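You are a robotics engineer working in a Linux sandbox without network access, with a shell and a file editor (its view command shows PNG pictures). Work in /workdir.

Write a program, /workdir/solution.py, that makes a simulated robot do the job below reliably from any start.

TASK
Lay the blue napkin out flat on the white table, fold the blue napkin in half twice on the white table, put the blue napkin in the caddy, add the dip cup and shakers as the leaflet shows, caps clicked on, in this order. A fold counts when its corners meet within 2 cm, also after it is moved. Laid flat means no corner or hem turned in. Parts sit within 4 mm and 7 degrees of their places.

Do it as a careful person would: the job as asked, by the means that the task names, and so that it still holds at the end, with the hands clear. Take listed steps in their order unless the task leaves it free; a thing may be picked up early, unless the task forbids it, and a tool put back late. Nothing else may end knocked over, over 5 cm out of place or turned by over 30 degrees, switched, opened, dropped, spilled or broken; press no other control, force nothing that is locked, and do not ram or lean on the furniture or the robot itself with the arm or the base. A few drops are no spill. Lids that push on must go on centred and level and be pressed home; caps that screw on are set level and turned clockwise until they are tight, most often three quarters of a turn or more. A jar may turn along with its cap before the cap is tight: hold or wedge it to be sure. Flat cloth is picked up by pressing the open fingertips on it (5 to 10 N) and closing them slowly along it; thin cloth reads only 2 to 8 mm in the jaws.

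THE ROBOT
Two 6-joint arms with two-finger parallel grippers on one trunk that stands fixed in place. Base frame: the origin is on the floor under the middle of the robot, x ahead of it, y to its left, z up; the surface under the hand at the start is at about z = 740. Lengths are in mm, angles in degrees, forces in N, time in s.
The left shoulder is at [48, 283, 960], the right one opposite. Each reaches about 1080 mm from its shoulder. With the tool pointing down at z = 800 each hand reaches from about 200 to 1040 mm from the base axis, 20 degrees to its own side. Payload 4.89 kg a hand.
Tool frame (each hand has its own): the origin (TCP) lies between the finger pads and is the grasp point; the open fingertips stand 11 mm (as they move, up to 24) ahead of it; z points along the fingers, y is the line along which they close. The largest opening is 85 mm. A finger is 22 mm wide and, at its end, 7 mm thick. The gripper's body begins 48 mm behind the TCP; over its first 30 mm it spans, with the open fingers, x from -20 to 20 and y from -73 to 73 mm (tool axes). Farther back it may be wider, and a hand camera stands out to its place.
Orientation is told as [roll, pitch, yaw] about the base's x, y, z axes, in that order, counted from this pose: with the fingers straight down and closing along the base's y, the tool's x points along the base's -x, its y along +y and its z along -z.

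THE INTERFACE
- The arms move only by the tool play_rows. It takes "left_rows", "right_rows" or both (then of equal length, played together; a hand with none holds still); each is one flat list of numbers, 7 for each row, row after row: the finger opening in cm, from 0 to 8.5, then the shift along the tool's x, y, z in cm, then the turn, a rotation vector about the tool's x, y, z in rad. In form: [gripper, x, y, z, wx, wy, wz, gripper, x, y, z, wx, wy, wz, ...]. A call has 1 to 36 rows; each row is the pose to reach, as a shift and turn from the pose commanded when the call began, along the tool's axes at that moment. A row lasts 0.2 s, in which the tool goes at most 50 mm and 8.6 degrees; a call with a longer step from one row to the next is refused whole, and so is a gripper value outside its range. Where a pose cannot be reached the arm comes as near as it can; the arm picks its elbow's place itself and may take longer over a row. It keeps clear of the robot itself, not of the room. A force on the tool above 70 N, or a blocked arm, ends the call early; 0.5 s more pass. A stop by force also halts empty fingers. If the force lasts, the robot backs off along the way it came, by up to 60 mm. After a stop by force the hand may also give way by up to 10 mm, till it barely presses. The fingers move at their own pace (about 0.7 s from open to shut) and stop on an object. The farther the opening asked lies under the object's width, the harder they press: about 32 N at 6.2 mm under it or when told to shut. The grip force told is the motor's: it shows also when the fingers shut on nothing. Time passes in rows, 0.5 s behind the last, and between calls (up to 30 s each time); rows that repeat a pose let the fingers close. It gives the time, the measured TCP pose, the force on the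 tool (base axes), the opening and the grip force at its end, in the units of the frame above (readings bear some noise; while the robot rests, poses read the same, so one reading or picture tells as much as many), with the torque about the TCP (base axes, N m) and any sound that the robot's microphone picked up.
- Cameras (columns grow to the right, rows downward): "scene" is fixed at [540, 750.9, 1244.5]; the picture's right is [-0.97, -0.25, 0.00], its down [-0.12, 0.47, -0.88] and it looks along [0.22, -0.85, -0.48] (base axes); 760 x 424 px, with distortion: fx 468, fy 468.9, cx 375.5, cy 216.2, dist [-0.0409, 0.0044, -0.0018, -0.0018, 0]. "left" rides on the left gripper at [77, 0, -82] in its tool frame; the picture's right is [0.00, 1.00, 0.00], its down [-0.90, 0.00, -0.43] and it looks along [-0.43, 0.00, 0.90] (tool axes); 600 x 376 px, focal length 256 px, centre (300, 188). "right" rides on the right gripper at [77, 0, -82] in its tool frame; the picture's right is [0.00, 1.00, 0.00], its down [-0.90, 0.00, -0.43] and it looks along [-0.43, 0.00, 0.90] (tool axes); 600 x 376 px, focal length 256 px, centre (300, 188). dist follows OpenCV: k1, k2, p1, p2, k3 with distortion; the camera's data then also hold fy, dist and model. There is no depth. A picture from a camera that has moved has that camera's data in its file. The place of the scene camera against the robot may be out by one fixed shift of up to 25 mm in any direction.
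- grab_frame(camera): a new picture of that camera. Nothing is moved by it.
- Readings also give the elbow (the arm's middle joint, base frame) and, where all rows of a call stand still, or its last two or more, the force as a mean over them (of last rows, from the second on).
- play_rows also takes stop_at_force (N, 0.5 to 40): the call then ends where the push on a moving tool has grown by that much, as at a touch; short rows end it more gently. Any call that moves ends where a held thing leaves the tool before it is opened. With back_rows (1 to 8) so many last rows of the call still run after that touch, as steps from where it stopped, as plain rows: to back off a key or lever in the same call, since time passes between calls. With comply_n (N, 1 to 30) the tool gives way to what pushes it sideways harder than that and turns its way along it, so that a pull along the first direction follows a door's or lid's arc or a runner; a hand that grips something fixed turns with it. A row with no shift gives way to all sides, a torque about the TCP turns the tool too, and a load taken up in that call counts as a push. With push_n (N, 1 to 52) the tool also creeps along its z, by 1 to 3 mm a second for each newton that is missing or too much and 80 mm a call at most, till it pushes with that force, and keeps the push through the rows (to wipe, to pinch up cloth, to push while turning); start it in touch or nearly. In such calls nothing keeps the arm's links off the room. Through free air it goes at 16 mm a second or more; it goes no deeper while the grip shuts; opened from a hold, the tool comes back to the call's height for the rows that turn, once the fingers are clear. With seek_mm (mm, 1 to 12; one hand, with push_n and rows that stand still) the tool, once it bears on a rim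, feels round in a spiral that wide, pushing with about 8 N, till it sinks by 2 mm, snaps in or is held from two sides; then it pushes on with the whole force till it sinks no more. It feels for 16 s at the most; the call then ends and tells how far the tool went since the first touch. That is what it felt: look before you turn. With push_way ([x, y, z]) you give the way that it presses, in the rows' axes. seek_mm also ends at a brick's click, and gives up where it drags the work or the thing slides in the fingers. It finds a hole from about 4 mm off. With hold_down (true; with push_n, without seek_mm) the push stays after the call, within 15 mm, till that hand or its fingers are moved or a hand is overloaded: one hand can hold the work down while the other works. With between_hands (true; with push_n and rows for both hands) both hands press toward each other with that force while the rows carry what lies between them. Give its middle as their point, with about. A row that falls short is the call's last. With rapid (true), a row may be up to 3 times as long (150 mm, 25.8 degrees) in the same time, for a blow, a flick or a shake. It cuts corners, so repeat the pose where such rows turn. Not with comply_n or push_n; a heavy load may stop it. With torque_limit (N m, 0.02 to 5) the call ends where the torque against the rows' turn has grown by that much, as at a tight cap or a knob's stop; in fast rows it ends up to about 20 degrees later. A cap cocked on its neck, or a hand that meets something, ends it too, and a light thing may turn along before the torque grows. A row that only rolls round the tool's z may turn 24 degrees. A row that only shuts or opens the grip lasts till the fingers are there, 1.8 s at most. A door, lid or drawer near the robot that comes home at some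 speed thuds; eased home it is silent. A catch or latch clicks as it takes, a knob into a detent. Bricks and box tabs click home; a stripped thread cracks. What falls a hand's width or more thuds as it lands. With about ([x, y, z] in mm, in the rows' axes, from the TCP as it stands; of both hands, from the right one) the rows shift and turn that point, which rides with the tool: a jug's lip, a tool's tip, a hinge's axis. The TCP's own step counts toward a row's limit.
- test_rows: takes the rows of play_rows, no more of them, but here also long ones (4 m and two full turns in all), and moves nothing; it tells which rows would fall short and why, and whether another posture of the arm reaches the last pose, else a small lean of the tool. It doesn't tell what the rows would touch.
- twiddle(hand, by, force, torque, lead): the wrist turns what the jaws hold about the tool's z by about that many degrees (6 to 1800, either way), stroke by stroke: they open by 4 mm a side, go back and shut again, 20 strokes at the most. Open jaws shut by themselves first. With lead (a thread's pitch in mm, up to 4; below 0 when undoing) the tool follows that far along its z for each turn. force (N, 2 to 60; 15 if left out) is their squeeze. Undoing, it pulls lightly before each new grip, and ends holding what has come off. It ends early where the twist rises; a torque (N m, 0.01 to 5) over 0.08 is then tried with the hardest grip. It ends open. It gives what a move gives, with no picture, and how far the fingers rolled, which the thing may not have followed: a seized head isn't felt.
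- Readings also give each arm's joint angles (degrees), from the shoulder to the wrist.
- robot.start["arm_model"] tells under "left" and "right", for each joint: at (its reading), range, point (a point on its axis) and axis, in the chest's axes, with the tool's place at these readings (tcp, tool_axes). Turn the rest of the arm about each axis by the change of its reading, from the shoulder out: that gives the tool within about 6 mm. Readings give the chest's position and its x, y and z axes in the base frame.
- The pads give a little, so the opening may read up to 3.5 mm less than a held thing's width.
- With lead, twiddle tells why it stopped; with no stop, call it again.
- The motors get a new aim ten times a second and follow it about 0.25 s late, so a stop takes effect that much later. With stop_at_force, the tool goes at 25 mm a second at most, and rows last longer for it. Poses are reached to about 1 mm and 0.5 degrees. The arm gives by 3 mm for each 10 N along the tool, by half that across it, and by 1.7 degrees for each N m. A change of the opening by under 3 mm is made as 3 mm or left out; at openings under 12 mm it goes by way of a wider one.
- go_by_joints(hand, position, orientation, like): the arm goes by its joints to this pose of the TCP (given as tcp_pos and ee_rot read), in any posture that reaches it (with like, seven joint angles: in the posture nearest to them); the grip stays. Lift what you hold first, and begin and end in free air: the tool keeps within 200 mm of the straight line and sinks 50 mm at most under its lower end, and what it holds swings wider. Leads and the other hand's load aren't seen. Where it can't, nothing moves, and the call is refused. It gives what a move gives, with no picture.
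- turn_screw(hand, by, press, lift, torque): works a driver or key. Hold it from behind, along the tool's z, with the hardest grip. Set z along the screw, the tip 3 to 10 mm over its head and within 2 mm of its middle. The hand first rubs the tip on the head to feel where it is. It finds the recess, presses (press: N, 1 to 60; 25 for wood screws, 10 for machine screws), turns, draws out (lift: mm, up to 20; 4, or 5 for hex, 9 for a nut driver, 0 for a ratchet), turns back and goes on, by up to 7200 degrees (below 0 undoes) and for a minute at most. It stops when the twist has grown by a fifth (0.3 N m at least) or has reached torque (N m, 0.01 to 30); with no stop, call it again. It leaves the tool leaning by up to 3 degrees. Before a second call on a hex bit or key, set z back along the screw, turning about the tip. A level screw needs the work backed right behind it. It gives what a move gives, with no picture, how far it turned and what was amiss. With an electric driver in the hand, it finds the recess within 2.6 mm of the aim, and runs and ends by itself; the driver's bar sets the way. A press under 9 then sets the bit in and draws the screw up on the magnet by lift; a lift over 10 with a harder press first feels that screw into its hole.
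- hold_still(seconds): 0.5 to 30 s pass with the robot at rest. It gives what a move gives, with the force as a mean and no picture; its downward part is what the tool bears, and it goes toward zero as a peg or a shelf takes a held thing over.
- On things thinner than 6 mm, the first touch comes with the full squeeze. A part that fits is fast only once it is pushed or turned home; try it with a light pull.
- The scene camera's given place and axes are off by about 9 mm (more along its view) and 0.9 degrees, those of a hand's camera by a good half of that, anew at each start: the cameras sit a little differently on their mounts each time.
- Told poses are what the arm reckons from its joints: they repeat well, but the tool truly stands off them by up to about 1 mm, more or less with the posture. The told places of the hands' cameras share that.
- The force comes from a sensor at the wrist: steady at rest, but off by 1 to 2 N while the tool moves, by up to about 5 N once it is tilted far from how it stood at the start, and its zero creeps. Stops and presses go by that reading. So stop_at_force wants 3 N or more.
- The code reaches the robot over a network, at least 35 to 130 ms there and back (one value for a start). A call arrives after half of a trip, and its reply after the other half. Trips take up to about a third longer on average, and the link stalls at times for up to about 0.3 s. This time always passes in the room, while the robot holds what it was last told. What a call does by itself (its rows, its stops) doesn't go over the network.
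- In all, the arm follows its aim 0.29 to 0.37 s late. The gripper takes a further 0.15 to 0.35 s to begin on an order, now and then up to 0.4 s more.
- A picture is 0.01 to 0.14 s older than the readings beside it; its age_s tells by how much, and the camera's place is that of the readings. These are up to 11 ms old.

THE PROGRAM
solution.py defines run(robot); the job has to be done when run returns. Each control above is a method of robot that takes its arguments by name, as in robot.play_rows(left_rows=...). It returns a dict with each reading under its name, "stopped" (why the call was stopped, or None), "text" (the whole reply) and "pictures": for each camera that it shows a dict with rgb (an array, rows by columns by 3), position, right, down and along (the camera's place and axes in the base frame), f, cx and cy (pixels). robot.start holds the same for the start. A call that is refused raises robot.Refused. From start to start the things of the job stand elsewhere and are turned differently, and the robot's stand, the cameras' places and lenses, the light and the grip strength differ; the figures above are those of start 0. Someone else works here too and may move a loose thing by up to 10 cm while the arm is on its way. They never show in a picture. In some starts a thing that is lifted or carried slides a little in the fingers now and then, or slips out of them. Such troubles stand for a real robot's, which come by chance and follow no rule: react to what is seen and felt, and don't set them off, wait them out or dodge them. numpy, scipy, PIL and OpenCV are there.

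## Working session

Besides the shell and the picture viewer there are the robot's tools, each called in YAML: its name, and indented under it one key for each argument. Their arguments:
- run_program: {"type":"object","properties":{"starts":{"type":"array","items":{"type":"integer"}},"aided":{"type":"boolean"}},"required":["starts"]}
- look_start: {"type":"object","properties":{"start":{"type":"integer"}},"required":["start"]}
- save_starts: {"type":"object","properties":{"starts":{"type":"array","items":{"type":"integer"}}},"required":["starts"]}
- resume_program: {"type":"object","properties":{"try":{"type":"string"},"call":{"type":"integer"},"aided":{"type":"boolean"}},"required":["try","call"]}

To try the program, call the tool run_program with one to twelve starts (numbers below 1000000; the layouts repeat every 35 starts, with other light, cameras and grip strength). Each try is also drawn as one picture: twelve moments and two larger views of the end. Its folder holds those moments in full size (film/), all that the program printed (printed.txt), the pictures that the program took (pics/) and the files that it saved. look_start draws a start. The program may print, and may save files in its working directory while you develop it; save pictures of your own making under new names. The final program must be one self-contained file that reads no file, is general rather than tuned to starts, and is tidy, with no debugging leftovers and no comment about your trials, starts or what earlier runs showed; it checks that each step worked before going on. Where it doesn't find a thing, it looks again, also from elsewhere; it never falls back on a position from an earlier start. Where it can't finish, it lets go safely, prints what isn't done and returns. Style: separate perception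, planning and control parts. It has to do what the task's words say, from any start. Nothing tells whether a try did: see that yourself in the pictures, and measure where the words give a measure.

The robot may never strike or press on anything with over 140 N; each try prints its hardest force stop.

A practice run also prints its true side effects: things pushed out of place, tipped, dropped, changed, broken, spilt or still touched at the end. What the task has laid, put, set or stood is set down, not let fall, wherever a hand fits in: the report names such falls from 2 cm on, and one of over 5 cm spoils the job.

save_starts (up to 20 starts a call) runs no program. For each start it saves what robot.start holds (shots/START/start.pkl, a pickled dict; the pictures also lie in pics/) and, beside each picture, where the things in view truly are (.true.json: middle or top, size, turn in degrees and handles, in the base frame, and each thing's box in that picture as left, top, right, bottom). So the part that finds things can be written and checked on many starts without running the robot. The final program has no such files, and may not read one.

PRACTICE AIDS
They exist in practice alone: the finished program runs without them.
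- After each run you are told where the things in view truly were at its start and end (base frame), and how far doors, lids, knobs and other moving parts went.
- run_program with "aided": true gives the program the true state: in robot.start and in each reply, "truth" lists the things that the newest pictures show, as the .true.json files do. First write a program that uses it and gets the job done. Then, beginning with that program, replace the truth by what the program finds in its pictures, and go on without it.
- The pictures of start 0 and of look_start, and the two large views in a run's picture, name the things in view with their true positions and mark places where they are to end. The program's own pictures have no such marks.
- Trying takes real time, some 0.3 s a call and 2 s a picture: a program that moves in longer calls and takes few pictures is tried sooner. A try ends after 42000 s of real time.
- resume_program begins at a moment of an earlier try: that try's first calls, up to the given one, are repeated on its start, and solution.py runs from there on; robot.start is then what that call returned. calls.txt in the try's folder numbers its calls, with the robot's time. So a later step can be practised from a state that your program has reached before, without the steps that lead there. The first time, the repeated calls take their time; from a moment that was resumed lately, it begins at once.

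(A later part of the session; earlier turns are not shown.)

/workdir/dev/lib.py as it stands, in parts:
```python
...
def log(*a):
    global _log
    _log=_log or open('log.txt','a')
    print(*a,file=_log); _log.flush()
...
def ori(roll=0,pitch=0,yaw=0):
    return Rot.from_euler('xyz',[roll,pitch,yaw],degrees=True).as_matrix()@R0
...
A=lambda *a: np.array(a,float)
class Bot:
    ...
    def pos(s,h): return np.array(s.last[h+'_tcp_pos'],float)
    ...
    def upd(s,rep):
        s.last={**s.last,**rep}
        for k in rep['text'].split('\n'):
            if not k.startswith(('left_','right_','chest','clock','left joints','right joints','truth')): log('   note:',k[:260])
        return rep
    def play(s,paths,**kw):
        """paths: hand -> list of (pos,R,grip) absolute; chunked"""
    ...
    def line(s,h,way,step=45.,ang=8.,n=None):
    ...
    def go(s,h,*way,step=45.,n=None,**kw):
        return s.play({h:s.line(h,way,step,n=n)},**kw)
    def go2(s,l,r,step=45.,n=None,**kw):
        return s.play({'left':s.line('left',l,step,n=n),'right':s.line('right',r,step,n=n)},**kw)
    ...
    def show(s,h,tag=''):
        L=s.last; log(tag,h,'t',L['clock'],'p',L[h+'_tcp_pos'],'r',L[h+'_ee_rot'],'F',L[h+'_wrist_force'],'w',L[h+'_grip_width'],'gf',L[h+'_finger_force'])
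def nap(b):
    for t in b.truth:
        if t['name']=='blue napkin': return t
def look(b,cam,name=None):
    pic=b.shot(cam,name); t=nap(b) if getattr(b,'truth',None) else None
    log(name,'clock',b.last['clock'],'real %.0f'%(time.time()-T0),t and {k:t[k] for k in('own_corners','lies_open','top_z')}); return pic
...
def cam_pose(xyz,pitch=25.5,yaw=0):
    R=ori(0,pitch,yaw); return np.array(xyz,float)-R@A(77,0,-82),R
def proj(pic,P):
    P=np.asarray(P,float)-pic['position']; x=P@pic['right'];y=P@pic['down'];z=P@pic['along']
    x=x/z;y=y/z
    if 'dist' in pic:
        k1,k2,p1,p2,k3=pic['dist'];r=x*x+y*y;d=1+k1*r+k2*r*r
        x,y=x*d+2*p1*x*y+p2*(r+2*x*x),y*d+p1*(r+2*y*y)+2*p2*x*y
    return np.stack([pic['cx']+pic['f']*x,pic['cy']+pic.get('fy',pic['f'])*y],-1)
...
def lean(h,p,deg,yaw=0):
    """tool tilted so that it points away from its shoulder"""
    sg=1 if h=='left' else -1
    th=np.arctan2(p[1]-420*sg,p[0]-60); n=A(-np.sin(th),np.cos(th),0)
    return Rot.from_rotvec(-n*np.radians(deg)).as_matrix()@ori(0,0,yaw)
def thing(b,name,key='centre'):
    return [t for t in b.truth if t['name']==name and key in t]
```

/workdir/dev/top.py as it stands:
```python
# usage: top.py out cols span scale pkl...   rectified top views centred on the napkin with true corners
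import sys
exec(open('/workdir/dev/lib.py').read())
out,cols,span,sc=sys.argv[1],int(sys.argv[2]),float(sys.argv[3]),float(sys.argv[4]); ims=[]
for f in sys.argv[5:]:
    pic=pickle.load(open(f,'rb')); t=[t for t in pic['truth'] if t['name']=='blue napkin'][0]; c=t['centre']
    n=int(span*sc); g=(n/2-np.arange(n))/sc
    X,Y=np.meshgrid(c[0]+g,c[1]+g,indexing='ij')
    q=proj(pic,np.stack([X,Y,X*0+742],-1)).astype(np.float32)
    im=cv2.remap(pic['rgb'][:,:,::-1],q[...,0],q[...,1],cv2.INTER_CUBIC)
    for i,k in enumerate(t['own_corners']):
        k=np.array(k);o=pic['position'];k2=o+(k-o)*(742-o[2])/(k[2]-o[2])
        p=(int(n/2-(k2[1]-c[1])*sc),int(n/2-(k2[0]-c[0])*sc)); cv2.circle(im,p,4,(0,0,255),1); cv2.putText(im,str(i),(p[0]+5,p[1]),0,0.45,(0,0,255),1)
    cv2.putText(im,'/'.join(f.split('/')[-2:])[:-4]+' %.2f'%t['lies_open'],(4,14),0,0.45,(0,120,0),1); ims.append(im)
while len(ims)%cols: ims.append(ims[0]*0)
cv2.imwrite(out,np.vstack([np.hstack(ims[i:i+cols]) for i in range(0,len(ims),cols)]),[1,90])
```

View /workdir/dev/a.jpg

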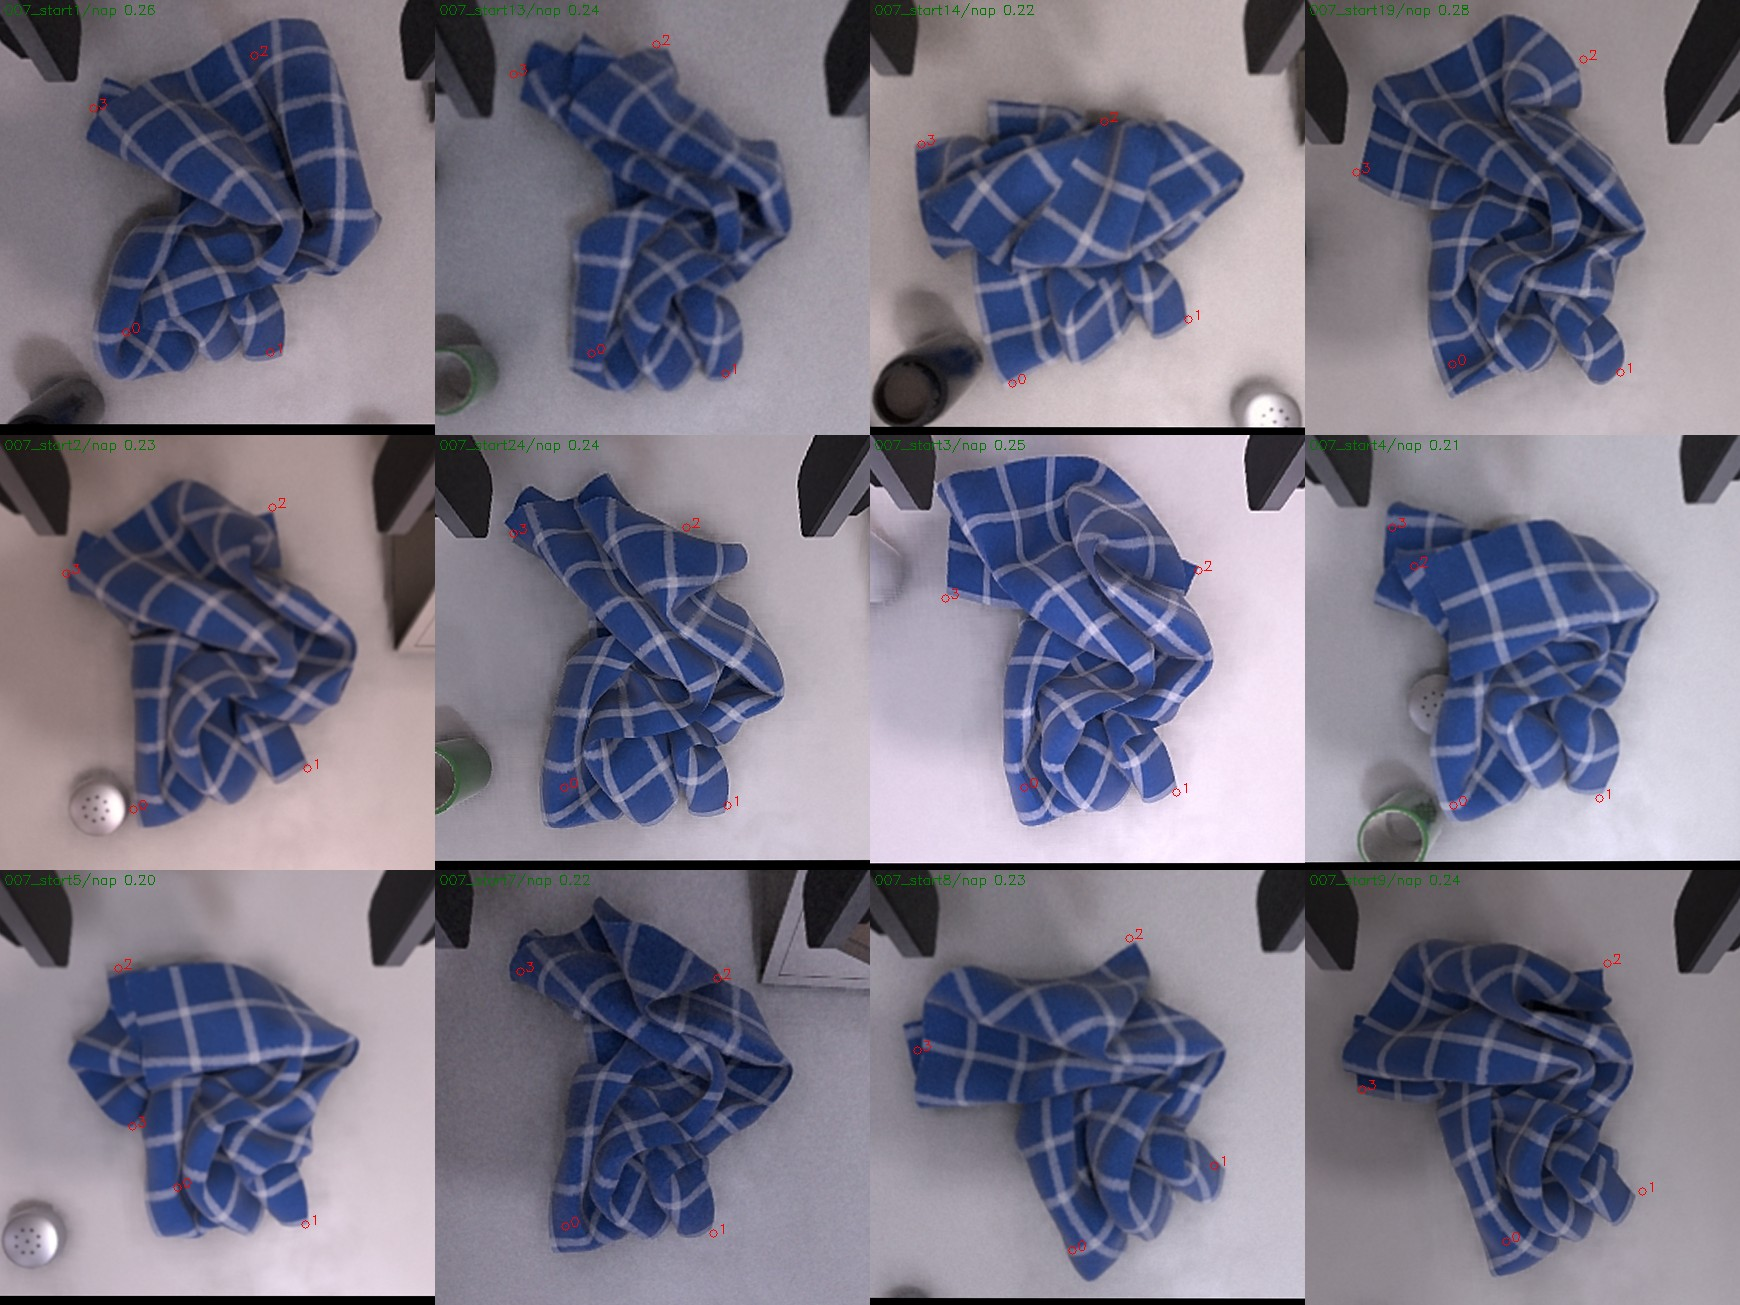

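```bash
cd /workdir; cat >> dev/lib.py <<'E'
unit=lambda v: np.array(v,float)/np.linalg.norm(v)
def park_aided(b):
    ty=thing(b,'white table','top')[0]['top'][1]
    P=[dict(t) for t in b.truth if t['name'] in('salt shaker','shaker cap','pepper shaker','dip cup')]
    m=np.array(nap(b)['centre'][:2])
    for t in sorted(P,key=lambda t:t['centre'][1]):
        c=np.array(t['centre'][:2])
        if c[1]>ty+320: continue
        O=[np.array(o['centre'][:2]) for o in P if o is not t]
        best=None
        for x in range(550,900,10):
            for y in np.arange(ty+370,ty+585,10):
                q=A(x,y); s=min([np.linalg.norm(q-o) for o in O]+[np.linalg.norm(q-m)-90,105])-0.01*np.linalg.norm(q-c)
                if best is None or s>best[0]: best=(s,q)
        q=best[1]
        def yaw_at(c):
            return max(range(-90,91,10),key=lambda a:min([np.linalg.norm(c+s*45*A(-np.sin(np.radians(a)),np.cos(np.radians(a)))-o) for o in O for s in(-1,1)]+[60])-abs(a)*.01)
        R=ori(0,0,yaw_at(c)); z=max(766,t['foot_top_z'][1]-22); R2=ori(0,0,yaw_at(q))
        b.go('left',((*c,900),R,62),((*c,z),R,62),(None,None,36),(None,None,36),(None,None,36))
        b.go('left',((*c,z+85),),((*q,z+85),R2),((*q,z+10),),((*q,z),),(None,None,None),(None,None,60),(None,None,60),((*q,880),))
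        t['centre']=[*q,0]
    return ty
GX=(960,440); 
def topview(pic,ty,z=742):
    X,Y=np.meshgrid(np.arange(1060,440,-1.),np.arange(ty+450,ty-260,-1.),indexing='ij')
    q=proj(pic,np.stack([X,Y,X*0+z],-1)).astype(np.float32)
    return cv2.remap(pic['rgb'],q[...,0],q[...,1],cv2.INTER_CUBIC)
def outline(pic,ty,z=742):
    im=cv2.GaussianBlur(topview(pic,ty,z).astype(np.float32),(0,0),1)
    k=(im[...,2]-im[...,0])/(im.sum(2)+30)
    m=(k>0.13).astype(np.uint8)
    m=cv2.morphologyEx(m,cv2.MORPH_CLOSE,cv2.getStructuringElement(cv2.MORPH_ELLIPSE,(11,11)))
    m=cv2.morphologyEx(m,cv2.MORPH_OPEN,np.ones((3,3)))
    c=max(cv2.findContours(m,cv2.RETR_EXTERNAL,cv2.CHAIN_APPROX_NONE)[0],key=cv2.contourArea)[:,0]
    return np.stack([1060.-c[:,1],ty+450.-c[:,0]],1)
def inward(C,p,r=30):
    n=C[np.linalg.norm(C-p,axis=1)<r]; return unit(n.mean(0)-p)
def yaw_for(d,pref=0):
    """yaw that closes along d, nearest to pref"""
    a=np.degrees(np.arctan2(d[1],d[0]))-90
    return (a-pref+90)%180-90+pref
def pinch(b,T,w=30,F=7,z0=778,seq=None,above=70):
    """T: hand -> (xy,R)"""
    b.play({h:b.line(h,[((*xy,z0+above),R,w),((*xy,z0),R,w)]) for h,(xy,R) in T.items()})
    seq=seq or [w,w*.6,0,0]
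    rows=[]
    for g in seq: rows+=[g/10,0,0,0,0,0,0]
    for h,(xy,R) in T.items():
        b.go(h,((*xy,755),R),stop_at_force=5); b.show(h,'touch')
    b.upd(b.r.play_rows(**{h+'_rows':rows for h in T},push_n=F))
    for h in T: b.grip[h]=0; b.show(h,'pinched')
E
cat > dev/e5.py <<'E'
def stretch_lay(b,ty,L,tag,yl=0,yr=0):
    yc=ty+30
    pl,pr=b.pos('left'),b.pos('right'); d=min(np.linalg.norm(pl-pr),L)
    b.go2([(pl+A(0,0,120),),((560,yc+d/2,1080),ori(0,0,yl))],[(pr+A(0,0,120),),((560,yc-d/2,1080),ori(0,0,yr))],n=5)
    b.show('left'); b.show('right')
    b.go2([((560,yc+215,1080),)],[((560,yc-215,1080),)],stop_at_force=3)
    b.show('left','stretched'); b.show('right','stretched')
    look(b,'scene',tag+'_hang')
    d=np.linalg.norm(b.pos('left')-b.pos('right'))-4; log('span',d)
    way=[(470,1060),(480,960),(560,850),(680,800),(820,775)]
    b.go2([((x,yc+d/2,z),) for x,z in way],[((x,yc-d/2,z),) for x,z in way],n=4)
    look(b,'scene',tag+'_laid')
def run(robot):
    b=Bot(robot); b.truth=robot.start['truth']
    b.go2([cam_pose((640,250,1180),12)],[((560,-400,1000),ori())]); look(b,'left','a0')
    ty=park_aided(b); m=np.array(nap(b)['centre'])
    b.go('left',(*cam_pose((720,m[1],1050),8),85)); C=outline(look(b,'left','a1'),ty,750)
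    p=C[np.argmin(C[:,0]+0.7*C[:,1])]; d=inward(C,p)
    pinch(b,{'left':(p+d*15,ori(0,0,yaw_for(d)))},z0=790)
    q=(660,ty-130,1190); R=lean('left',q,30)
    b.go('left',((*m[:2],950),),((720,ty+150,1180),R),(q,R))
    look(b,'scene','b_hang')
    b.go('left',((660,ty-130,1130),),((660,ty+50,930),),((660,ty+200,800),ori()),((660,ty+270,775),),step=40)
    P=b.pos('left')[:2]
    b.go('left',(None,None,40),((*P,850),),(*cam_pose((640,ty+70,1080),12),85))
    C=outline(look(b,'left','c_kite'),ty)
    a=C[np.argmax(np.linalg.norm(C-P,axis=1))]; da=inward(C,a)
    u=unit(P-a); n=A(-u[1],u[0]); r=np.linalg.norm(C-a,axis=1)
    e=C[np.argmax(np.abs((C-a)@n)-1000*(r<190))]; de=inward(C,e)
    log('A',a,'E',e)
    pinch(b,{'right':(a+da*15,ori(0,0,yaw_for(da))),'left':(e+de*15,ori(0,0,yaw_for(de,0)))})
    stretch_lay(b,ty,300,'d')
    pl,pr=b.pos('left'),b.pos('right')
    b.go2([(None,None,40),(None,None,40),(pl+A(0,0,80),),(*cam_pose((640,ty+50,1080),12),85)],[(None,None,40),(None,None,40),(pr+A(0,0,80),),((600,ty-350,950),ori(),85)])
    C=outline(look(b,'left','e_tri'),ty)
E
cat dev/lib.py dev/e5.py > solution.py
```

```text
(no output)
```

run_program:
  starts: [1,3,4,8,10,13]
  aided: true

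```text
start 1: the program crashed; ended at 61 s after 21 calls; force stops 0; side effects: taster napkin is still touched; picture: runs/008_start1/film.png
truly, at the start (base frame, mm): blue napkin middle [853.0, 216.0, 759.0], its own corners [[776.0, 277.0, 741.0], [765.0, 182.0, 750.0], [962.0, 191.0, 740.0], [926.0, 299.0, 741.0]], 26% lying open; white table top [820.0, -55.0, 740.0], turned 0.0 degrees; caddy top [657.0, -365.0, 745.0], turned -90.0 degrees; salt shaker middle [682.0, 108.0, 775.0], turned 131.0 degrees; pepper shaker middle [728.0, 316.0, 775.0], turned 37.0 degrees; dip cup middle [650.0, 433.0, 762.0], turned -139.0 degrees; shaker cap middle [815.0, 425.0, 748.0], turned 132.0 degrees; shaker cap middle [568.0, 144.0, 748.0], turned 160.0 degrees; caddy middle [689.0, -365.0, 754.0], turned -90.0 degrees
truly, at the end (base frame, mm): blue napkin middle [668.0, 5.0, 746.0], its own corners [[703.0, -69.0, 742.0], [653.0, 228.0, 759.0], [712.0, -77.0, 745.0], [672.0, -134.0, 741.0]], 51% lying open; white table top [820.0, -55.0, 740.0], turned 0.0 degrees; caddy top [657.0, -365.0, 745.0], turned -90.0 degrees; salt shaker middle [619.0, 316.0, 775.0], turned 131.0 degrees; pepper shaker middle [728.0, 316.0, 775.0], turned 37.0 degrees; dip cup middle [650.0, 433.0, 762.0], turned -139.0 degrees; shaker cap middle [815.0, 425.0, 748.0], turned 132.0 degrees; shaker cap middle [551.0, 396.0, 748.0], turned 159.0 degrees; caddy middle [689.0, -365.0, 754.0], turned -90.0 degrees; caddy leaflet middle [1011.0, -127.0, 873.0], turned -90.0 degrees
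Traceback (most recent call last):
  File "solution.py", line 191, in run
    stretch_lay(b,ty,300,'d')
    ~~~~~~~~~~~^^^^^^^^^^^^^^
  File "solution.py", line 163, in stretch_lay
    b.go2([(pl+A(0,0,120),),((560,yc+d/2,1080),ori(0,0,yl))],[(pr+A(0,0,120),),((560,yc-d/2,1080),ori(0,0,yr))],n=5)
    ~~~~~^^^^^^^^^^^^^^^^^^^^^^^^^^^^^^^^^^^^^^^^^^^^^^^^^^^^^^^^^^^^^^^^^^^^^^^^^^^^^^^^^^^^^^^^^^^^^^^^^^^^^^^^^^^
  File "solution.py", line 57, in go2
    return s.play({'left':s.line('left',l,step,n=n),'right':s.line('right',r,step,n=n)},**kw)
           ~~~~~~^^^^^^^^^^^^^^^^^^^^^^^^^^^^^^^^^^^^^^^^^^^^^^^^^^^^^^^^^^^^^^^^^^^^^^^^^^^^
  File "solution.py", line 40, in play
    rep=s.upd(s.r.play_rows(**a,**kw))
              ~~~~~~~~~~~~~^^^^^^^^^^
Refused: row 6 steps farther than a row can; nothing moved

start 3: the program crashed; ended at 49 s after 19 calls; force stops 0; side effects: taster napkin is still touched; picture: runs/008_start3/film.png
truly, at the start (base frame, mm): blue napkin middle [796.0, 136.0, 757.0], its own corners [[706.0, 178.0, 741.0], [705.0, 79.0, 752.0], [851.0, 62.0, 741.0], [832.0, 231.0, 741.0]], 25% lying open; white table top [820.0, -105.0, 740.0], turned 0.0 degrees; caddy top [657.0, -415.0, 745.0], turned -90.0 degrees; salt shaker middle [846.0, 278.0, 775.0], turned 5.0 degrees; pepper shaker middle [553.0, 413.0, 775.0], turned 178.0 degrees; dip cup middle [670.0, 398.0, 762.0], turned -56.0 degrees; shaker cap middle [578.0, 220.0, 748.0], turned -108.0 degrees; shaker cap middle [607.0, 93.0, 748.0], turned 56.0 degrees; caddy middle [689.0, -415.0, 754.0], turned -90.0 degrees
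truly, at the end (base frame, mm): blue napkin middle [680.0, -24.0, 747.0], its own corners [[790.0, 29.0, 740.0], [676.0, 177.0, 747.0], [662.0, -115.0, 742.0], [646.0, -209.0, 745.0]], 48% lying open; white table top [820.0, -105.0, 740.0], turned 0.0 degrees; caddy top [657.0, -415.0, 745.0], turned -90.0 degrees; salt shaker middle [846.0, 278.0, 775.0], turned 5.0 degrees; pepper shaker middle [553.0, 413.0, 775.0], turned 178.0 degrees; shaker cap middle [578.0, 220.0, 748.0], turned -108.0 degrees; shaker cap middle [667.0, 285.0, 748.0], turned 56.0 degrees; caddy middle [689.0, -415.0, 754.0], turned -90.0 degrees; caddy leaflet middle [964.0, -237.0, 873.0], turned -84.0 degrees
Traceback (most recent call last):
  File "solution.py", line 191, in run
    stretch_lay(b,ty,300,'d')
    ~~~~~~~~~~~^^^^^^^^^^^^^^
  File "solution.py", line 163, in stretch_lay
    b.go2([(pl+A(0,0,120),),((560,yc+d/2,1080),ori(0,0,yl))],[(pr+A(0,0,120),),((560,yc-d/2,1080),ori(0,0,yr))],n=5)
    ~~~~~^^^^^^^^^^^^^^^^^^^^^^^^^^^^^^^^^^^^^^^^^^^^^^^^^^^^^^^^^^^^^^^^^^^^^^^^^^^^^^^^^^^^^^^^^^^^^^^^^^^^^^^^^^^
  File "solution.py", line 57, in go2
    return s.play({'left':s.line('left',l,step,n=n),'right':s.line('right',r,step,n=n)},**kw)
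           ~~~~~~^^^^^^^^^^^^^^^^^^^^^^^^^^^^^^^^^^^^^^^^^^^^^^^^^^^^^^^^^^^^^^^^^^^^^^^^^^^^
  File "solution.py", line 40, in play
    rep=s.upd(s.r.play_rows(**a,**kw))
              ~~~~~~~~~~~~~^^^^^^^^^^
Refused: row 6 steps farther than a row can; nothing moved

start 4: the program crashed; ended at 46 s after 19 calls; force stops 0; side effects: taster napkin is still touched; picture: runs/008_start4/film.png
truly, at the start (base frame, mm): blue napkin middle [769.0, 245.0, 760.0], its own corners [[667.0, 291.0, 741.0], [673.0, 195.0, 748.0], [815.0, 308.0, 775.0], [853.0, 332.0, 741.0]], 21% lying open; white table top [820.0, -55.0, 740.0], turned 0.0 degrees; caddy top [657.0, -365.0, 745.0], turned -90.0 degrees; salt shaker middle [583.0, 75.0, 775.0], turned 165.0 degrees; pepper shaker middle [588.0, 328.0, 775.0], turned 148.0 degrees; dip cup middle [655.0, 320.0, 762.0], turned -180.0 degrees; shaker cap middle [732.0, 464.0, 748.0], turned -46.0 degrees; shaker cap middle [730.0, 302.0, 748.0], turned 9.0 degrees; caddy middle [689.0, -365.0, 754.0], turned -90.0 degrees
truly, at the end (base frame, mm): blue napkin middle [678.0, 33.0, 748.0], its own corners [[704.0, -64.0, 754.0], [655.0, 209.0, 772.0], [735.0, -47.0, 756.0], [663.0, -70.0, 741.0]], 42% lying open; white table top [820.0, -55.0, 740.0], turned 0.0 degrees; caddy top [657.0, -365.0, 745.0], turned -90.0 degrees; salt shaker middle [633.0, 425.0, 775.0], turned 164.0 degrees; pepper shaker middle [588.0, 328.0, 775.0], turned 148.0 degrees; dip cup middle [655.0, 320.0, 762.0], turned -180.0 degrees; shaker cap middle [732.0, 464.0, 748.0], turned -46.0 degrees; shaker cap middle [730.0, 302.0, 748.0], turned 9.0 degrees; caddy leaflet middle [997.0, -128.0, 873.0], turned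 -90.0 degrees; caddy middle [689.0, -365.0, 754.0], turned -90.0 degrees
Traceback (most recent call last):
  File "solution.py", line 191, in run
    stretch_lay(b,ty,300,'d')
    ~~~~~~~~~~~^^^^^^^^^^^^^^
  File "solution.py", line 163, in stretch_lay
    b.go2([(pl+A(0,0,120),),((560,yc+d/2,1080),ori(0,0,yl))],[(pr+A(0,0,120),),((560,yc-d/2,1080),ori(0,0,yr))],n=5)
    ~~~~~^^^^^^^^^^^^^^^^^^^^^^^^^^^^^^^^^^^^^^^^^^^^^^^^^^^^^^^^^^^^^^^^^^^^^^^^^^^^^^^^^^^^^^^^^^^^^^^^^^^^^^^^^^^
  File "solution.py", line 57, in go2
    return s.play({'left':s.line('left',l,step,n=n),'right':s.line('right',r,step,n=n)},**kw)
           ~~~~~~^^^^^^^^^^^^^^^^^^^^^^^^^^^^^^^^^^^^^^^^^^^^^^^^^^^^^^^^^^^^^^^^^^^^^^^^^^^^
  File "solution.py", line 40, in play
    rep=s.upd(s.r.play_rows(**a,**kw))
              ~~~~~~~~~~~~~^^^^^^^^^^
Refused: row 6 steps farther than a row can; nothing moved

start 8: the program crashed; ended at 60 s after 21 calls; force stops 0; side effects: taster napkin is still touched; picture: runs/008_start8/film.png
truly, at the start (base frame, mm): blue napkin middle [843.0, 373.0, 758.0], its own corners [[734.0, 383.0, 740.0], [791.0, 288.0, 741.0], [943.0, 345.0, 741.0], [868.0, 487.0, 741.0]], 23% lying open; white table top [820.0, 45.0, 740.0], turned 0.0 degrees; caddy top [657.0, -265.0, 745.0], turned -90.0 degrees; salt shaker middle [687.0, 131.0, 775.0], turned -47.0 degrees; pepper shaker middle [648.0, 309.0, 775.0], turned 49.0 degrees; dip cup middle [665.0, 394.0, 762.0], turned -34.0 degrees; shaker cap middle [691.0, 495.0, 748.0], turned 19.0 degrees; shaker cap middle [534.0, 457.0, 748.0], turned -68.0 degrees; caddy middle [689.0, -265.0, 754.0], turned -90.0 degrees
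truly, at the end (base frame, mm): blue napkin middle [685.0, 108.0, 743.0], its own corners [[635.0, 322.0, 748.0], [576.0, 59.0, 741.0], [766.0, -35.0, 740.0], [561.0, 41.0, 740.0]], 53% lying open; white table top [820.0, 45.0, 740.0], turned 0.0 degrees; caddy top [657.0, -265.0, 745.0], turned -90.0 degrees; salt shaker middle [601.0, 556.0, 775.0], turned -43.0 degrees; pepper shaker middle [771.0, 564.0, 775.0], turned 18.0 degrees; dip cup middle [665.0, 394.0, 762.0], turned -34.0 degrees; shaker cap middle [691.0, 495.0, 748.0], turned 19.0 degrees; shaker cap middle [534.0, 457.0, 748.0], turned -68.0 degrees; caddy leaflet middle [1001.0, -45.0, 873.0], turned -87.0 degrees; caddy middle [689.0, -265.0, 754.0], turned -90.0 degrees
Traceback (most recent call last):
  File "solution.py", line 191, in run
    stretch_lay(b,ty,300,'d')
    ~~~~~~~~~~~^^^^^^^^^^^^^^
  File "solution.py", line 163, in stretch_lay
    b.go2([(pl+A(0,0,120),),((560,yc+d/2,1080),ori(0,0,yl))],[(pr+A(0,0,120),),((560,yc-d/2,1080),ori(0,0,yr))],n=5)
    ~~~~~^^^^^^^^^^^^^^^^^^^^^^^^^^^^^^^^^^^^^^^^^^^^^^^^^^^^^^^^^^^^^^^^^^^^^^^^^^^^^^^^^^^^^^^^^^^^^^^^^^^^^^^^^^^
  File "solution.py", line 57, in go2
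    return s.play({'left':s.line('left',l,step,n=n),'right':s.line('right',r,step,n=n)},**kw)
           ~~~~~~^^^^^^^^^^^^^^^^^^^^^^^^^^^^^^^^^^^^^^^^^^^^^^^^^^^^^^^^^^^^^^^^^^^^^^^^^^^^
  File "solution.py", line 40, in play
    rep=s.upd(s.r.play_rows(**a,**kw))
              ~~~~~~~~~~~~~^^^^^^^^^^
Refused: row 6 steps farther than a row can; nothing moved

start 10: the program crashed; ended at 48 s after 19 calls; force stops 0; side effects: taster napkin is still touched; picture: runs/008_start10/film.png
truly, at the start (base frame, mm): blue napkin middle [797.0, 195.0, 756.0], its own corners [[691.0, 247.0, 741.0], [696.0, 144.0, 741.0], [863.0, 151.0, 741.0], [845.0, 300.0, 741.0]], 23% lying open; white table top [820.0, -55.0, 740.0], turned 0.0 degrees; caddy top [657.0, -365.0, 745.0], turned -90.0 degrees; salt shaker middle [709.0, 419.0, 775.0], turned -170.0 degrees; pepper shaker middle [616.0, 208.0, 775.0], turned -40.0 degrees; dip cup middle [658.0, 280.0, 762.0], turned -16.0 degrees; shaker cap middle [629.0, 452.0, 748.0], turned 171.0 degrees; shaker cap middle [557.0, 324.0, 748.0], turned 167.0 degrees; caddy middle [689.0, -365.0, 754.0], turned -90.0 degrees
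truly, at the end (base frame, mm): blue napkin middle [660.0, 23.0, 750.0], its own corners [[584.0, 27.0, 741.0], [679.0, 207.0, 758.0], [721.0, 58.0, 741.0], [664.0, -137.0, 740.0]], 35% lying open; white table top [820.0, -55.0, 740.0], turned 0.0 degrees; caddy top [657.0, -365.0, 745.0], turned -90.0 degrees; salt shaker middle [709.0, 419.0, 775.0], turned -170.0 degrees; pepper shaker middle [820.0, 395.0, 775.0], turned -60.0 degrees; dip cup middle [658.0, 280.0, 762.0], turned -16.0 degrees; shaker cap middle [629.0, 452.0, 748.0], turned 171.0 degrees; shaker cap middle [557.0, 324.0, 748.0], turned 167.0 degrees; caddy middle [689.0, -365.0, 754.0], turned -90.0 degrees; caddy leaflet middle [1006.0, -158.0, 873.0], turned -89.0 degrees
Traceback (most recent call last):
  File "solution.py", line 191, in run
    stretch_lay(b,ty,300,'d')
    ~~~~~~~~~~~^^^^^^^^^^^^^^
  File "solution.py", line 163, in stretch_lay
    b.go2([(pl+A(0,0,120),),((560,yc+d/2,1080),ori(0,0,yl))],[(pr+A(0,0,120),),((560,yc-d/2,1080),ori(0,0,yr))],n=5)
    ~~~~~^^^^^^^^^^^^^^^^^^^^^^^^^^^^^^^^^^^^^^^^^^^^^^^^^^^^^^^^^^^^^^^^^^^^^^^^^^^^^^^^^^^^^^^^^^^^^^^^^^^^^^^^^^^
  File "solution.py", line 57, in go2
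    return s.play({'left':s.line('left',l,step,n=n),'right':s.line('right',r,step,n=n)},**kw)
           ~~~~~~^^^^^^^^^^^^^^^^^^^^^^^^^^^^^^^^^^^^^^^^^^^^^^^^^^^^^^^^^^^^^^^^^^^^^^^^^^^^
  File "solution.py", line 40, in play
    rep=s.upd(s.r.play_rows(**a,**kw))
              ~~~~~~~~~~~~~^^^^^^^^^^
Refused: row 6 steps farther than a row can; nothing moved

start 13: the program crashed; ended at 45 s after 19 calls; force stops 0; side effects: taster napkin is still touched; picture: runs/008_start13/film.png
truly, at the start (base frame, mm): blue napkin middle [885.0, 180.0, 757.0], its own corners [[794.0, 221.0, 741.0], [781.0, 131.0, 741.0], [1001.0, 177.0, 741.0], [981.0, 273.0, 741.0]], 24% lying open; white table top [820.0, -105.0, 740.0], turned 0.0 degrees; caddy top [657.0, -415.0, 745.0], turned -90.0 degrees; salt shaker middle [721.0, 399.0, 775.0], turned -64.0 degrees; pepper shaker middle [915.0, 354.0, 775.0], turned -24.0 degrees; dip cup middle [777.0, 311.0, 762.0], turned -147.0 degrees; shaker cap middle [558.0, 268.0, 748.0], turned 41.0 degrees; shaker cap middle [604.0, 119.0, 748.0], turned -138.0 degrees; caddy middle [689.0, -415.0, 754.0], turned -90.0 degrees
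truly, at the end (base frame, mm): blue napkin middle [661.0, -36.0, 748.0], its own corners [[737.0, -99.0, 741.0], [676.0, 163.0, 758.0], [655.0, -118.0, 743.0], [638.0, -134.0, 740.0]], 34% lying open; white table top [820.0, -105.0, 740.0], turned 0.0 degrees; caddy top [657.0, -415.0, 745.0], turned -90.0 degrees; salt shaker middle [721.0, 399.0, 775.0], turned -64.0 degrees; pepper shaker middle [915.0, 354.0, 775.0], turned -24.0 degrees; dip cup middle [777.0, 311.0, 762.0], turned -147.0 degrees; shaker cap middle [558.0, 268.0, 748.0], turned 41.0 degrees; shaker cap middle [671.0, 265.0, 748.0], turned -138.0 degrees; caddy leaflet middle [1005.0, -179.0, 873.0], turned -94.0 degrees; caddy middle [689.0, -415.0, 754.0], turned -90.0 degrees
Traceback (most recent call last):
  File "solution.py", line 191, in run
    stretch_lay(b,ty,300,'d')
    ~~~~~~~~~~~^^^^^^^^^^^^^^
  File "solution.py", line 163, in stretch_lay
    b.go2([(pl+A(0,0,120),),((560,yc+d/2,1080),ori(0,0,yl))],[(pr+A(0,0,120),),((560,yc-d/2,1080),ori(0,0,yr))],n=5)
    ~~~~~^^^^^^^^^^^^^^^^^^^^^^^^^^^^^^^^^^^^^^^^^^^^^^^^^^^^^^^^^^^^^^^^^^^^^^^^^^^^^^^^^^^^^^^^^^^^^^^^^^^^^^^^^^^
  File "solution.py", line 57, in go2
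    return s.play({'left':s.line('left',l,step,n=n),'right':s.line('right',r,step,n=n)},**kw)
           ~~~~~~^^^^^^^^^^^^^^^^^^^^^^^^^^^^^^^^^^^^^^^^^^^^^^^^^^^^^^^^^^^^^^^^^^^^^^^^^^^^
  File "solution.py", line 40, in play
    rep=s.upd(s.r.play_rows(**a,**kw))
              ~~~~~~~~~~~~~^^^^^^^^^^
Refused: row 6 steps farther than a row can; nothing moved
```

```bash
cd /workdir; python3 dev/top.py dev/a.jpg 4 460 1 runs/008*/c_kite.pkl runs/008*/e_tri.pkl; cut -c1-220 runs/008_start1/log.txt
```

```text
a0 clock 2.8 real 3 {'own_corners': [[776.0, 277.0, 741.0], [765.0, 182.0, 750.0], [962.0, 191.0, 740.0], [926.0, 299.0, 741.0]], 'lies_open': 0.26, 'top_z': 797.0}
a1 clock 22.2 real 27 {'own_corners': [[776.0, 277.0, 741.0], [765.0, 182.0, 750.0], [962.0, 191.0, 740.0], [926.0, 299.0, 741.0]], 'lies_open': 0.26, 'top_z': 797.0}
   note: stopped in row 1 (left hand): the force on the tool changed by as much as was asked; the commanded pose now lies on the row's line, as far along as the tool got
touch left t 26.7 p [780.2, 186.6, 766.0] r [0.2, 0.0, -43.9] F [-0.4, 0.8, 1.9] w 30.0 gf 0.2
pinched left t 33.8 p [780.2, 186.8, 766.4] r [0.4, -0.3, -43.8] F [1.8, 1.5, 6.9] w 1.9 gf 9.9
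b_hang clock 39.2 real 162 {'own_corners': [[681.0, -216.0, 881.0], [667.0, -186.0, 1181.0], [664.0, -208.0, 879.0], [668.0, -131.0, 741.0]], 'lies_open': 0.15, 'top_z': 1181.0}
c_kite clock 47.3 real 213 {'own_corners': [[694.0, -68.0, 745.0], [656.0, 231.0, 757.0], [696.0, -73.0, 747.0], [665.0, -123.0, 741.0]], 'lies_open': 0.49, 'top_z': 768.0}
A [ 637. -170.] E [779. -43.]
   note: stopped in row 1 (right hand): the force on the tool changed by as much as was asked; the commanded pose now lies on the row's line, as far along as the tool got
touch right t 52.3 p [642.5, -155.8, 764.9] r [0.2, 0.0, -19.4] F [-0.2, -0.4, 1.7] w 30.5 gf 0.1
   note: stopped in row 1 (left hand): the force on the tool changed by as much as was asked; the commanded pose now lies on the row's line, as far along as the tool got
touch left t 53.9 p [793.2, -38.1, 765.3] r [-0.1, -0.1, -71.3] F [0.4, 0.6, 2.0] w 30.5 gf 0.1
pinched right t 60.5 p [643.4, -155.6, 765.7] r [0.0, 0.0, -19.4] F [-1.3, -0.7, 6.2] w 1.9 gf 6.0
pinched left t 60.5 p [793.2, -38.3, 765.5] r [-0.1, -0.3, -71.4] F [-1.2, 0.8, 7.7] w 0.0 gf 32.7Traceback (most recent call last):
  File "/workdir/dev/top.py", line 6, in <module>
    pic=pickle.load(open(f,'rb')); t=[t for t in pic['truth'] if t['name']=='blue napkin'][0]; c=t['centre']
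                    ~~~~^^^^^^^^
FileNotFoundError: [Errno 2] No such file or directory: 'runs/008*/e_tri.pkl'
```

View /workdir/dev/a.jpg

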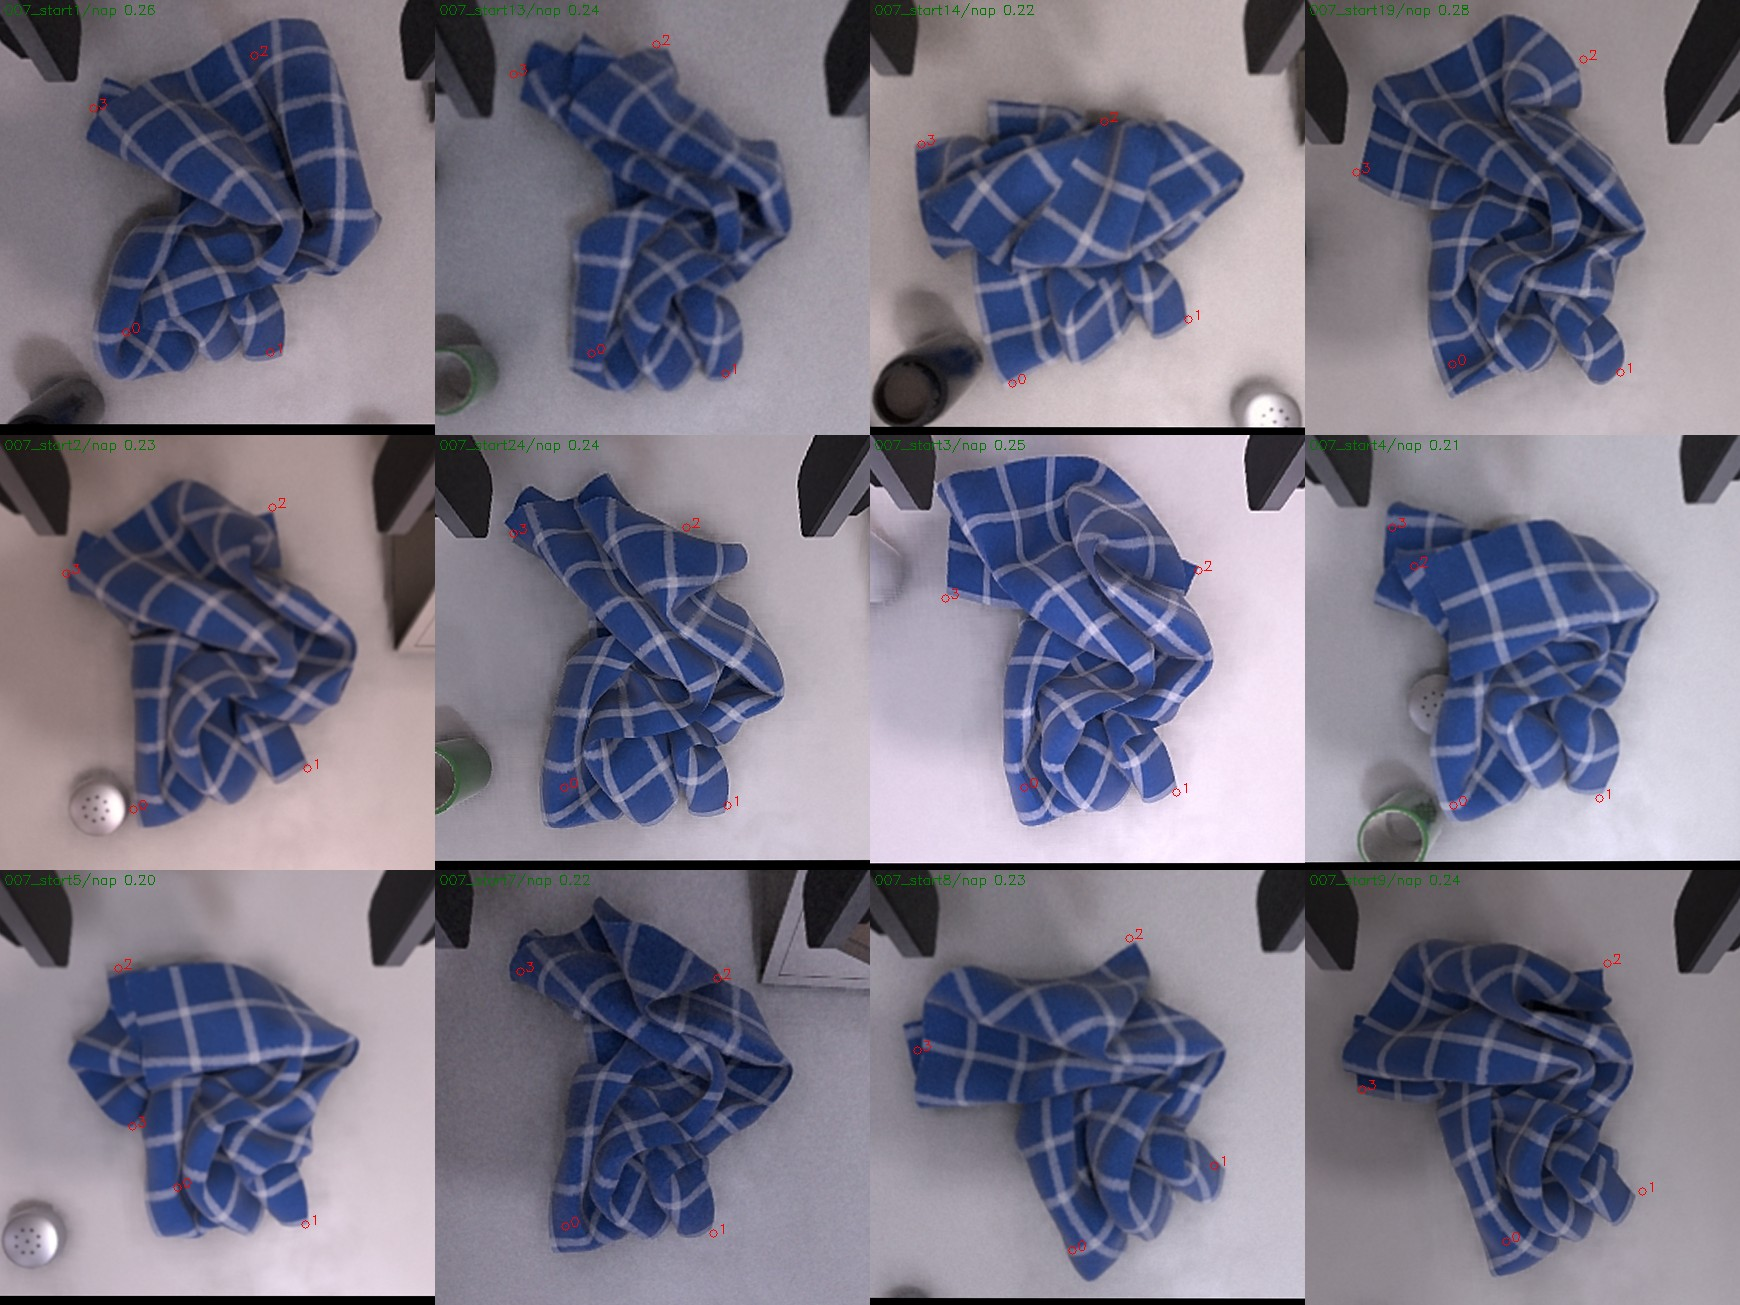

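```bash
cd /workdir; python3 dev/top.py dev/a.jpg 3 520 1 runs/008*/c_kite.pkl; grep -h "pinched\|kite" runs/008*/log.txt | cut -c1-130
```

```text
pinched left t 33.8 p [780.2, 186.8, 766.4] r [0.4, -0.3, -43.8] F [1.8, 1.5, 6.9] w 1.9 gf 9.9
c_kite clock 47.3 real 213 {'own_corners': [[694.0, -68.0, 745.0], [656.0, 231.0, 757.0], [696.0, -73.0, 747.0], [665.0, -123.0, 7
pinched right t 60.5 p [643.4, -155.6, 765.7] r [0.0, 0.0, -19.4] F [-1.3, -0.7, 6.2] w 1.9 gf 6.0
pinched left t 60.5 p [793.2, -38.3, 765.5] r [-0.1, -0.3, -71.4] F [-1.2, 0.8, 7.7] w 0.0 gf 32.7
pinched left t 20.1 p [716.1, 157.7, 766.4] r [-0.1, -0.2, -56.5] F [-0.7, 0.6, 7.3] w 2.5 gf 28.9
c_kite clock 33.6 real 163 {'own_corners': [[583.0, 27.0, 741.0], [670.0, 210.0, 760.0], [718.0, 57.0, 741.0], [665.0, -127.0, 741
pinched right t 47.5 p [647.2, -136.8, 765.6] r [0.3, 0.0, -17.6] F [0.6, 0.8, 7.8] w 2.0 gf 13.8
pinched left t 47.5 p [711.2, 19.0, 766.9] r [-0.1, -0.1, 87.9] F [-0.4, 0.0, 6.9] w 2.0 gf 7.3
pinched left t 19.4 p [793.4, 139.4, 765.8] r [0.2, -0.5, -50.1] F [1.0, -0.6, 6.0] w 2.0 gf 22.0
c_kite clock 31.2 real 159 {'own_corners': [[755.0, -96.0, 747.0], [668.0, 171.0, 762.0], [653.0, -117.0, 757.0], [641.0, -134.0, 
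pinched right t 44.6 p [583.7, -150.6, 765.5] r [0.3, -0.1, -36.4] F [3.6, 2.0, 6.4] w 7.0 gf 26.0
pinched left t 44.6 p [731.5, -90.2, 765.7] r [0.1, -0.2, -73.0] F [-2.7, 0.0, 7.2] w 2.7 gf 3.9
pinched left t 23.4 p [720.0, 97.3, 766.4] r [0.4, -0.1, -48.7] F [1.6, 0.0, 7.9] w 2.0 gf 34.8
c_kite clock 35.0 real 195 {'own_corners': [[773.0, 28.0, 743.0], [676.0, 182.0, 749.0], [657.0, -112.0, 743.0], [635.0, -216.0, 7
pinched right t 48.5 p [633.2, -206.5, 765.9] r [0.1, -0.4, -10.7] F [1.2, 1.3, 6.7] w 2.5 gf 12.4
pinched left t 48.5 p [808.0, 14.0, 765.1] r [0.1, -0.1, -85.3] F [-0.3, -0.8, 7.0] w 2.0 gf 5.8
pinched left t 22.0 p [694.2, 202.6, 767.1] r [0.1, -0.2, -54.5] F [-2.0, 1.1, 9.3] w 2.8 gf 31.9
c_kite clock 36.1 real 190 {'own_corners': [[705.0, -56.0, 752.0], [647.0, 214.0, 772.0], [726.0, -42.0, 747.0], [664.0, -60.0, 74
pinched right t 46.0 p [638.6, -99.2, 765.6] r [0.6, 0.0, -22.4] F [0.5, 0.7, 7.8] w 2.0 gf 24.5
pinched left t 46.0 p [794.4, -21.4, 766.7] r [-0.1, -0.1, 62.8] F [-1.5, 1.0, 6.7] w 2.0 gf 23.5
pinched left t 34.3 p [739.0, 369.1, 764.9] r [0.3, 0.2, -69.4] F [1.1, 1.1, 6.3] w 2.1 gf 6.9
c_kite clock 46.4 real 199 {'own_corners': [[633.0, 326.0, 748.0], [585.0, 64.0, 742.0], [762.0, -19.0, 741.0], [548.0, 38.0, 741.
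pinched right t 59.8 p [787.6, -36.9, 766.7] r [0.3, -0.5, 30.0] F [0.8, 0.5, 7.1] w 3.9 gf 10.5
pinched left t 59.8 p [563.8, 35.7, 765.0] r [0.1, 0.0, -67.6] F [-0.3, -0.6, 6.2] w 2.1 gf 24.3
```

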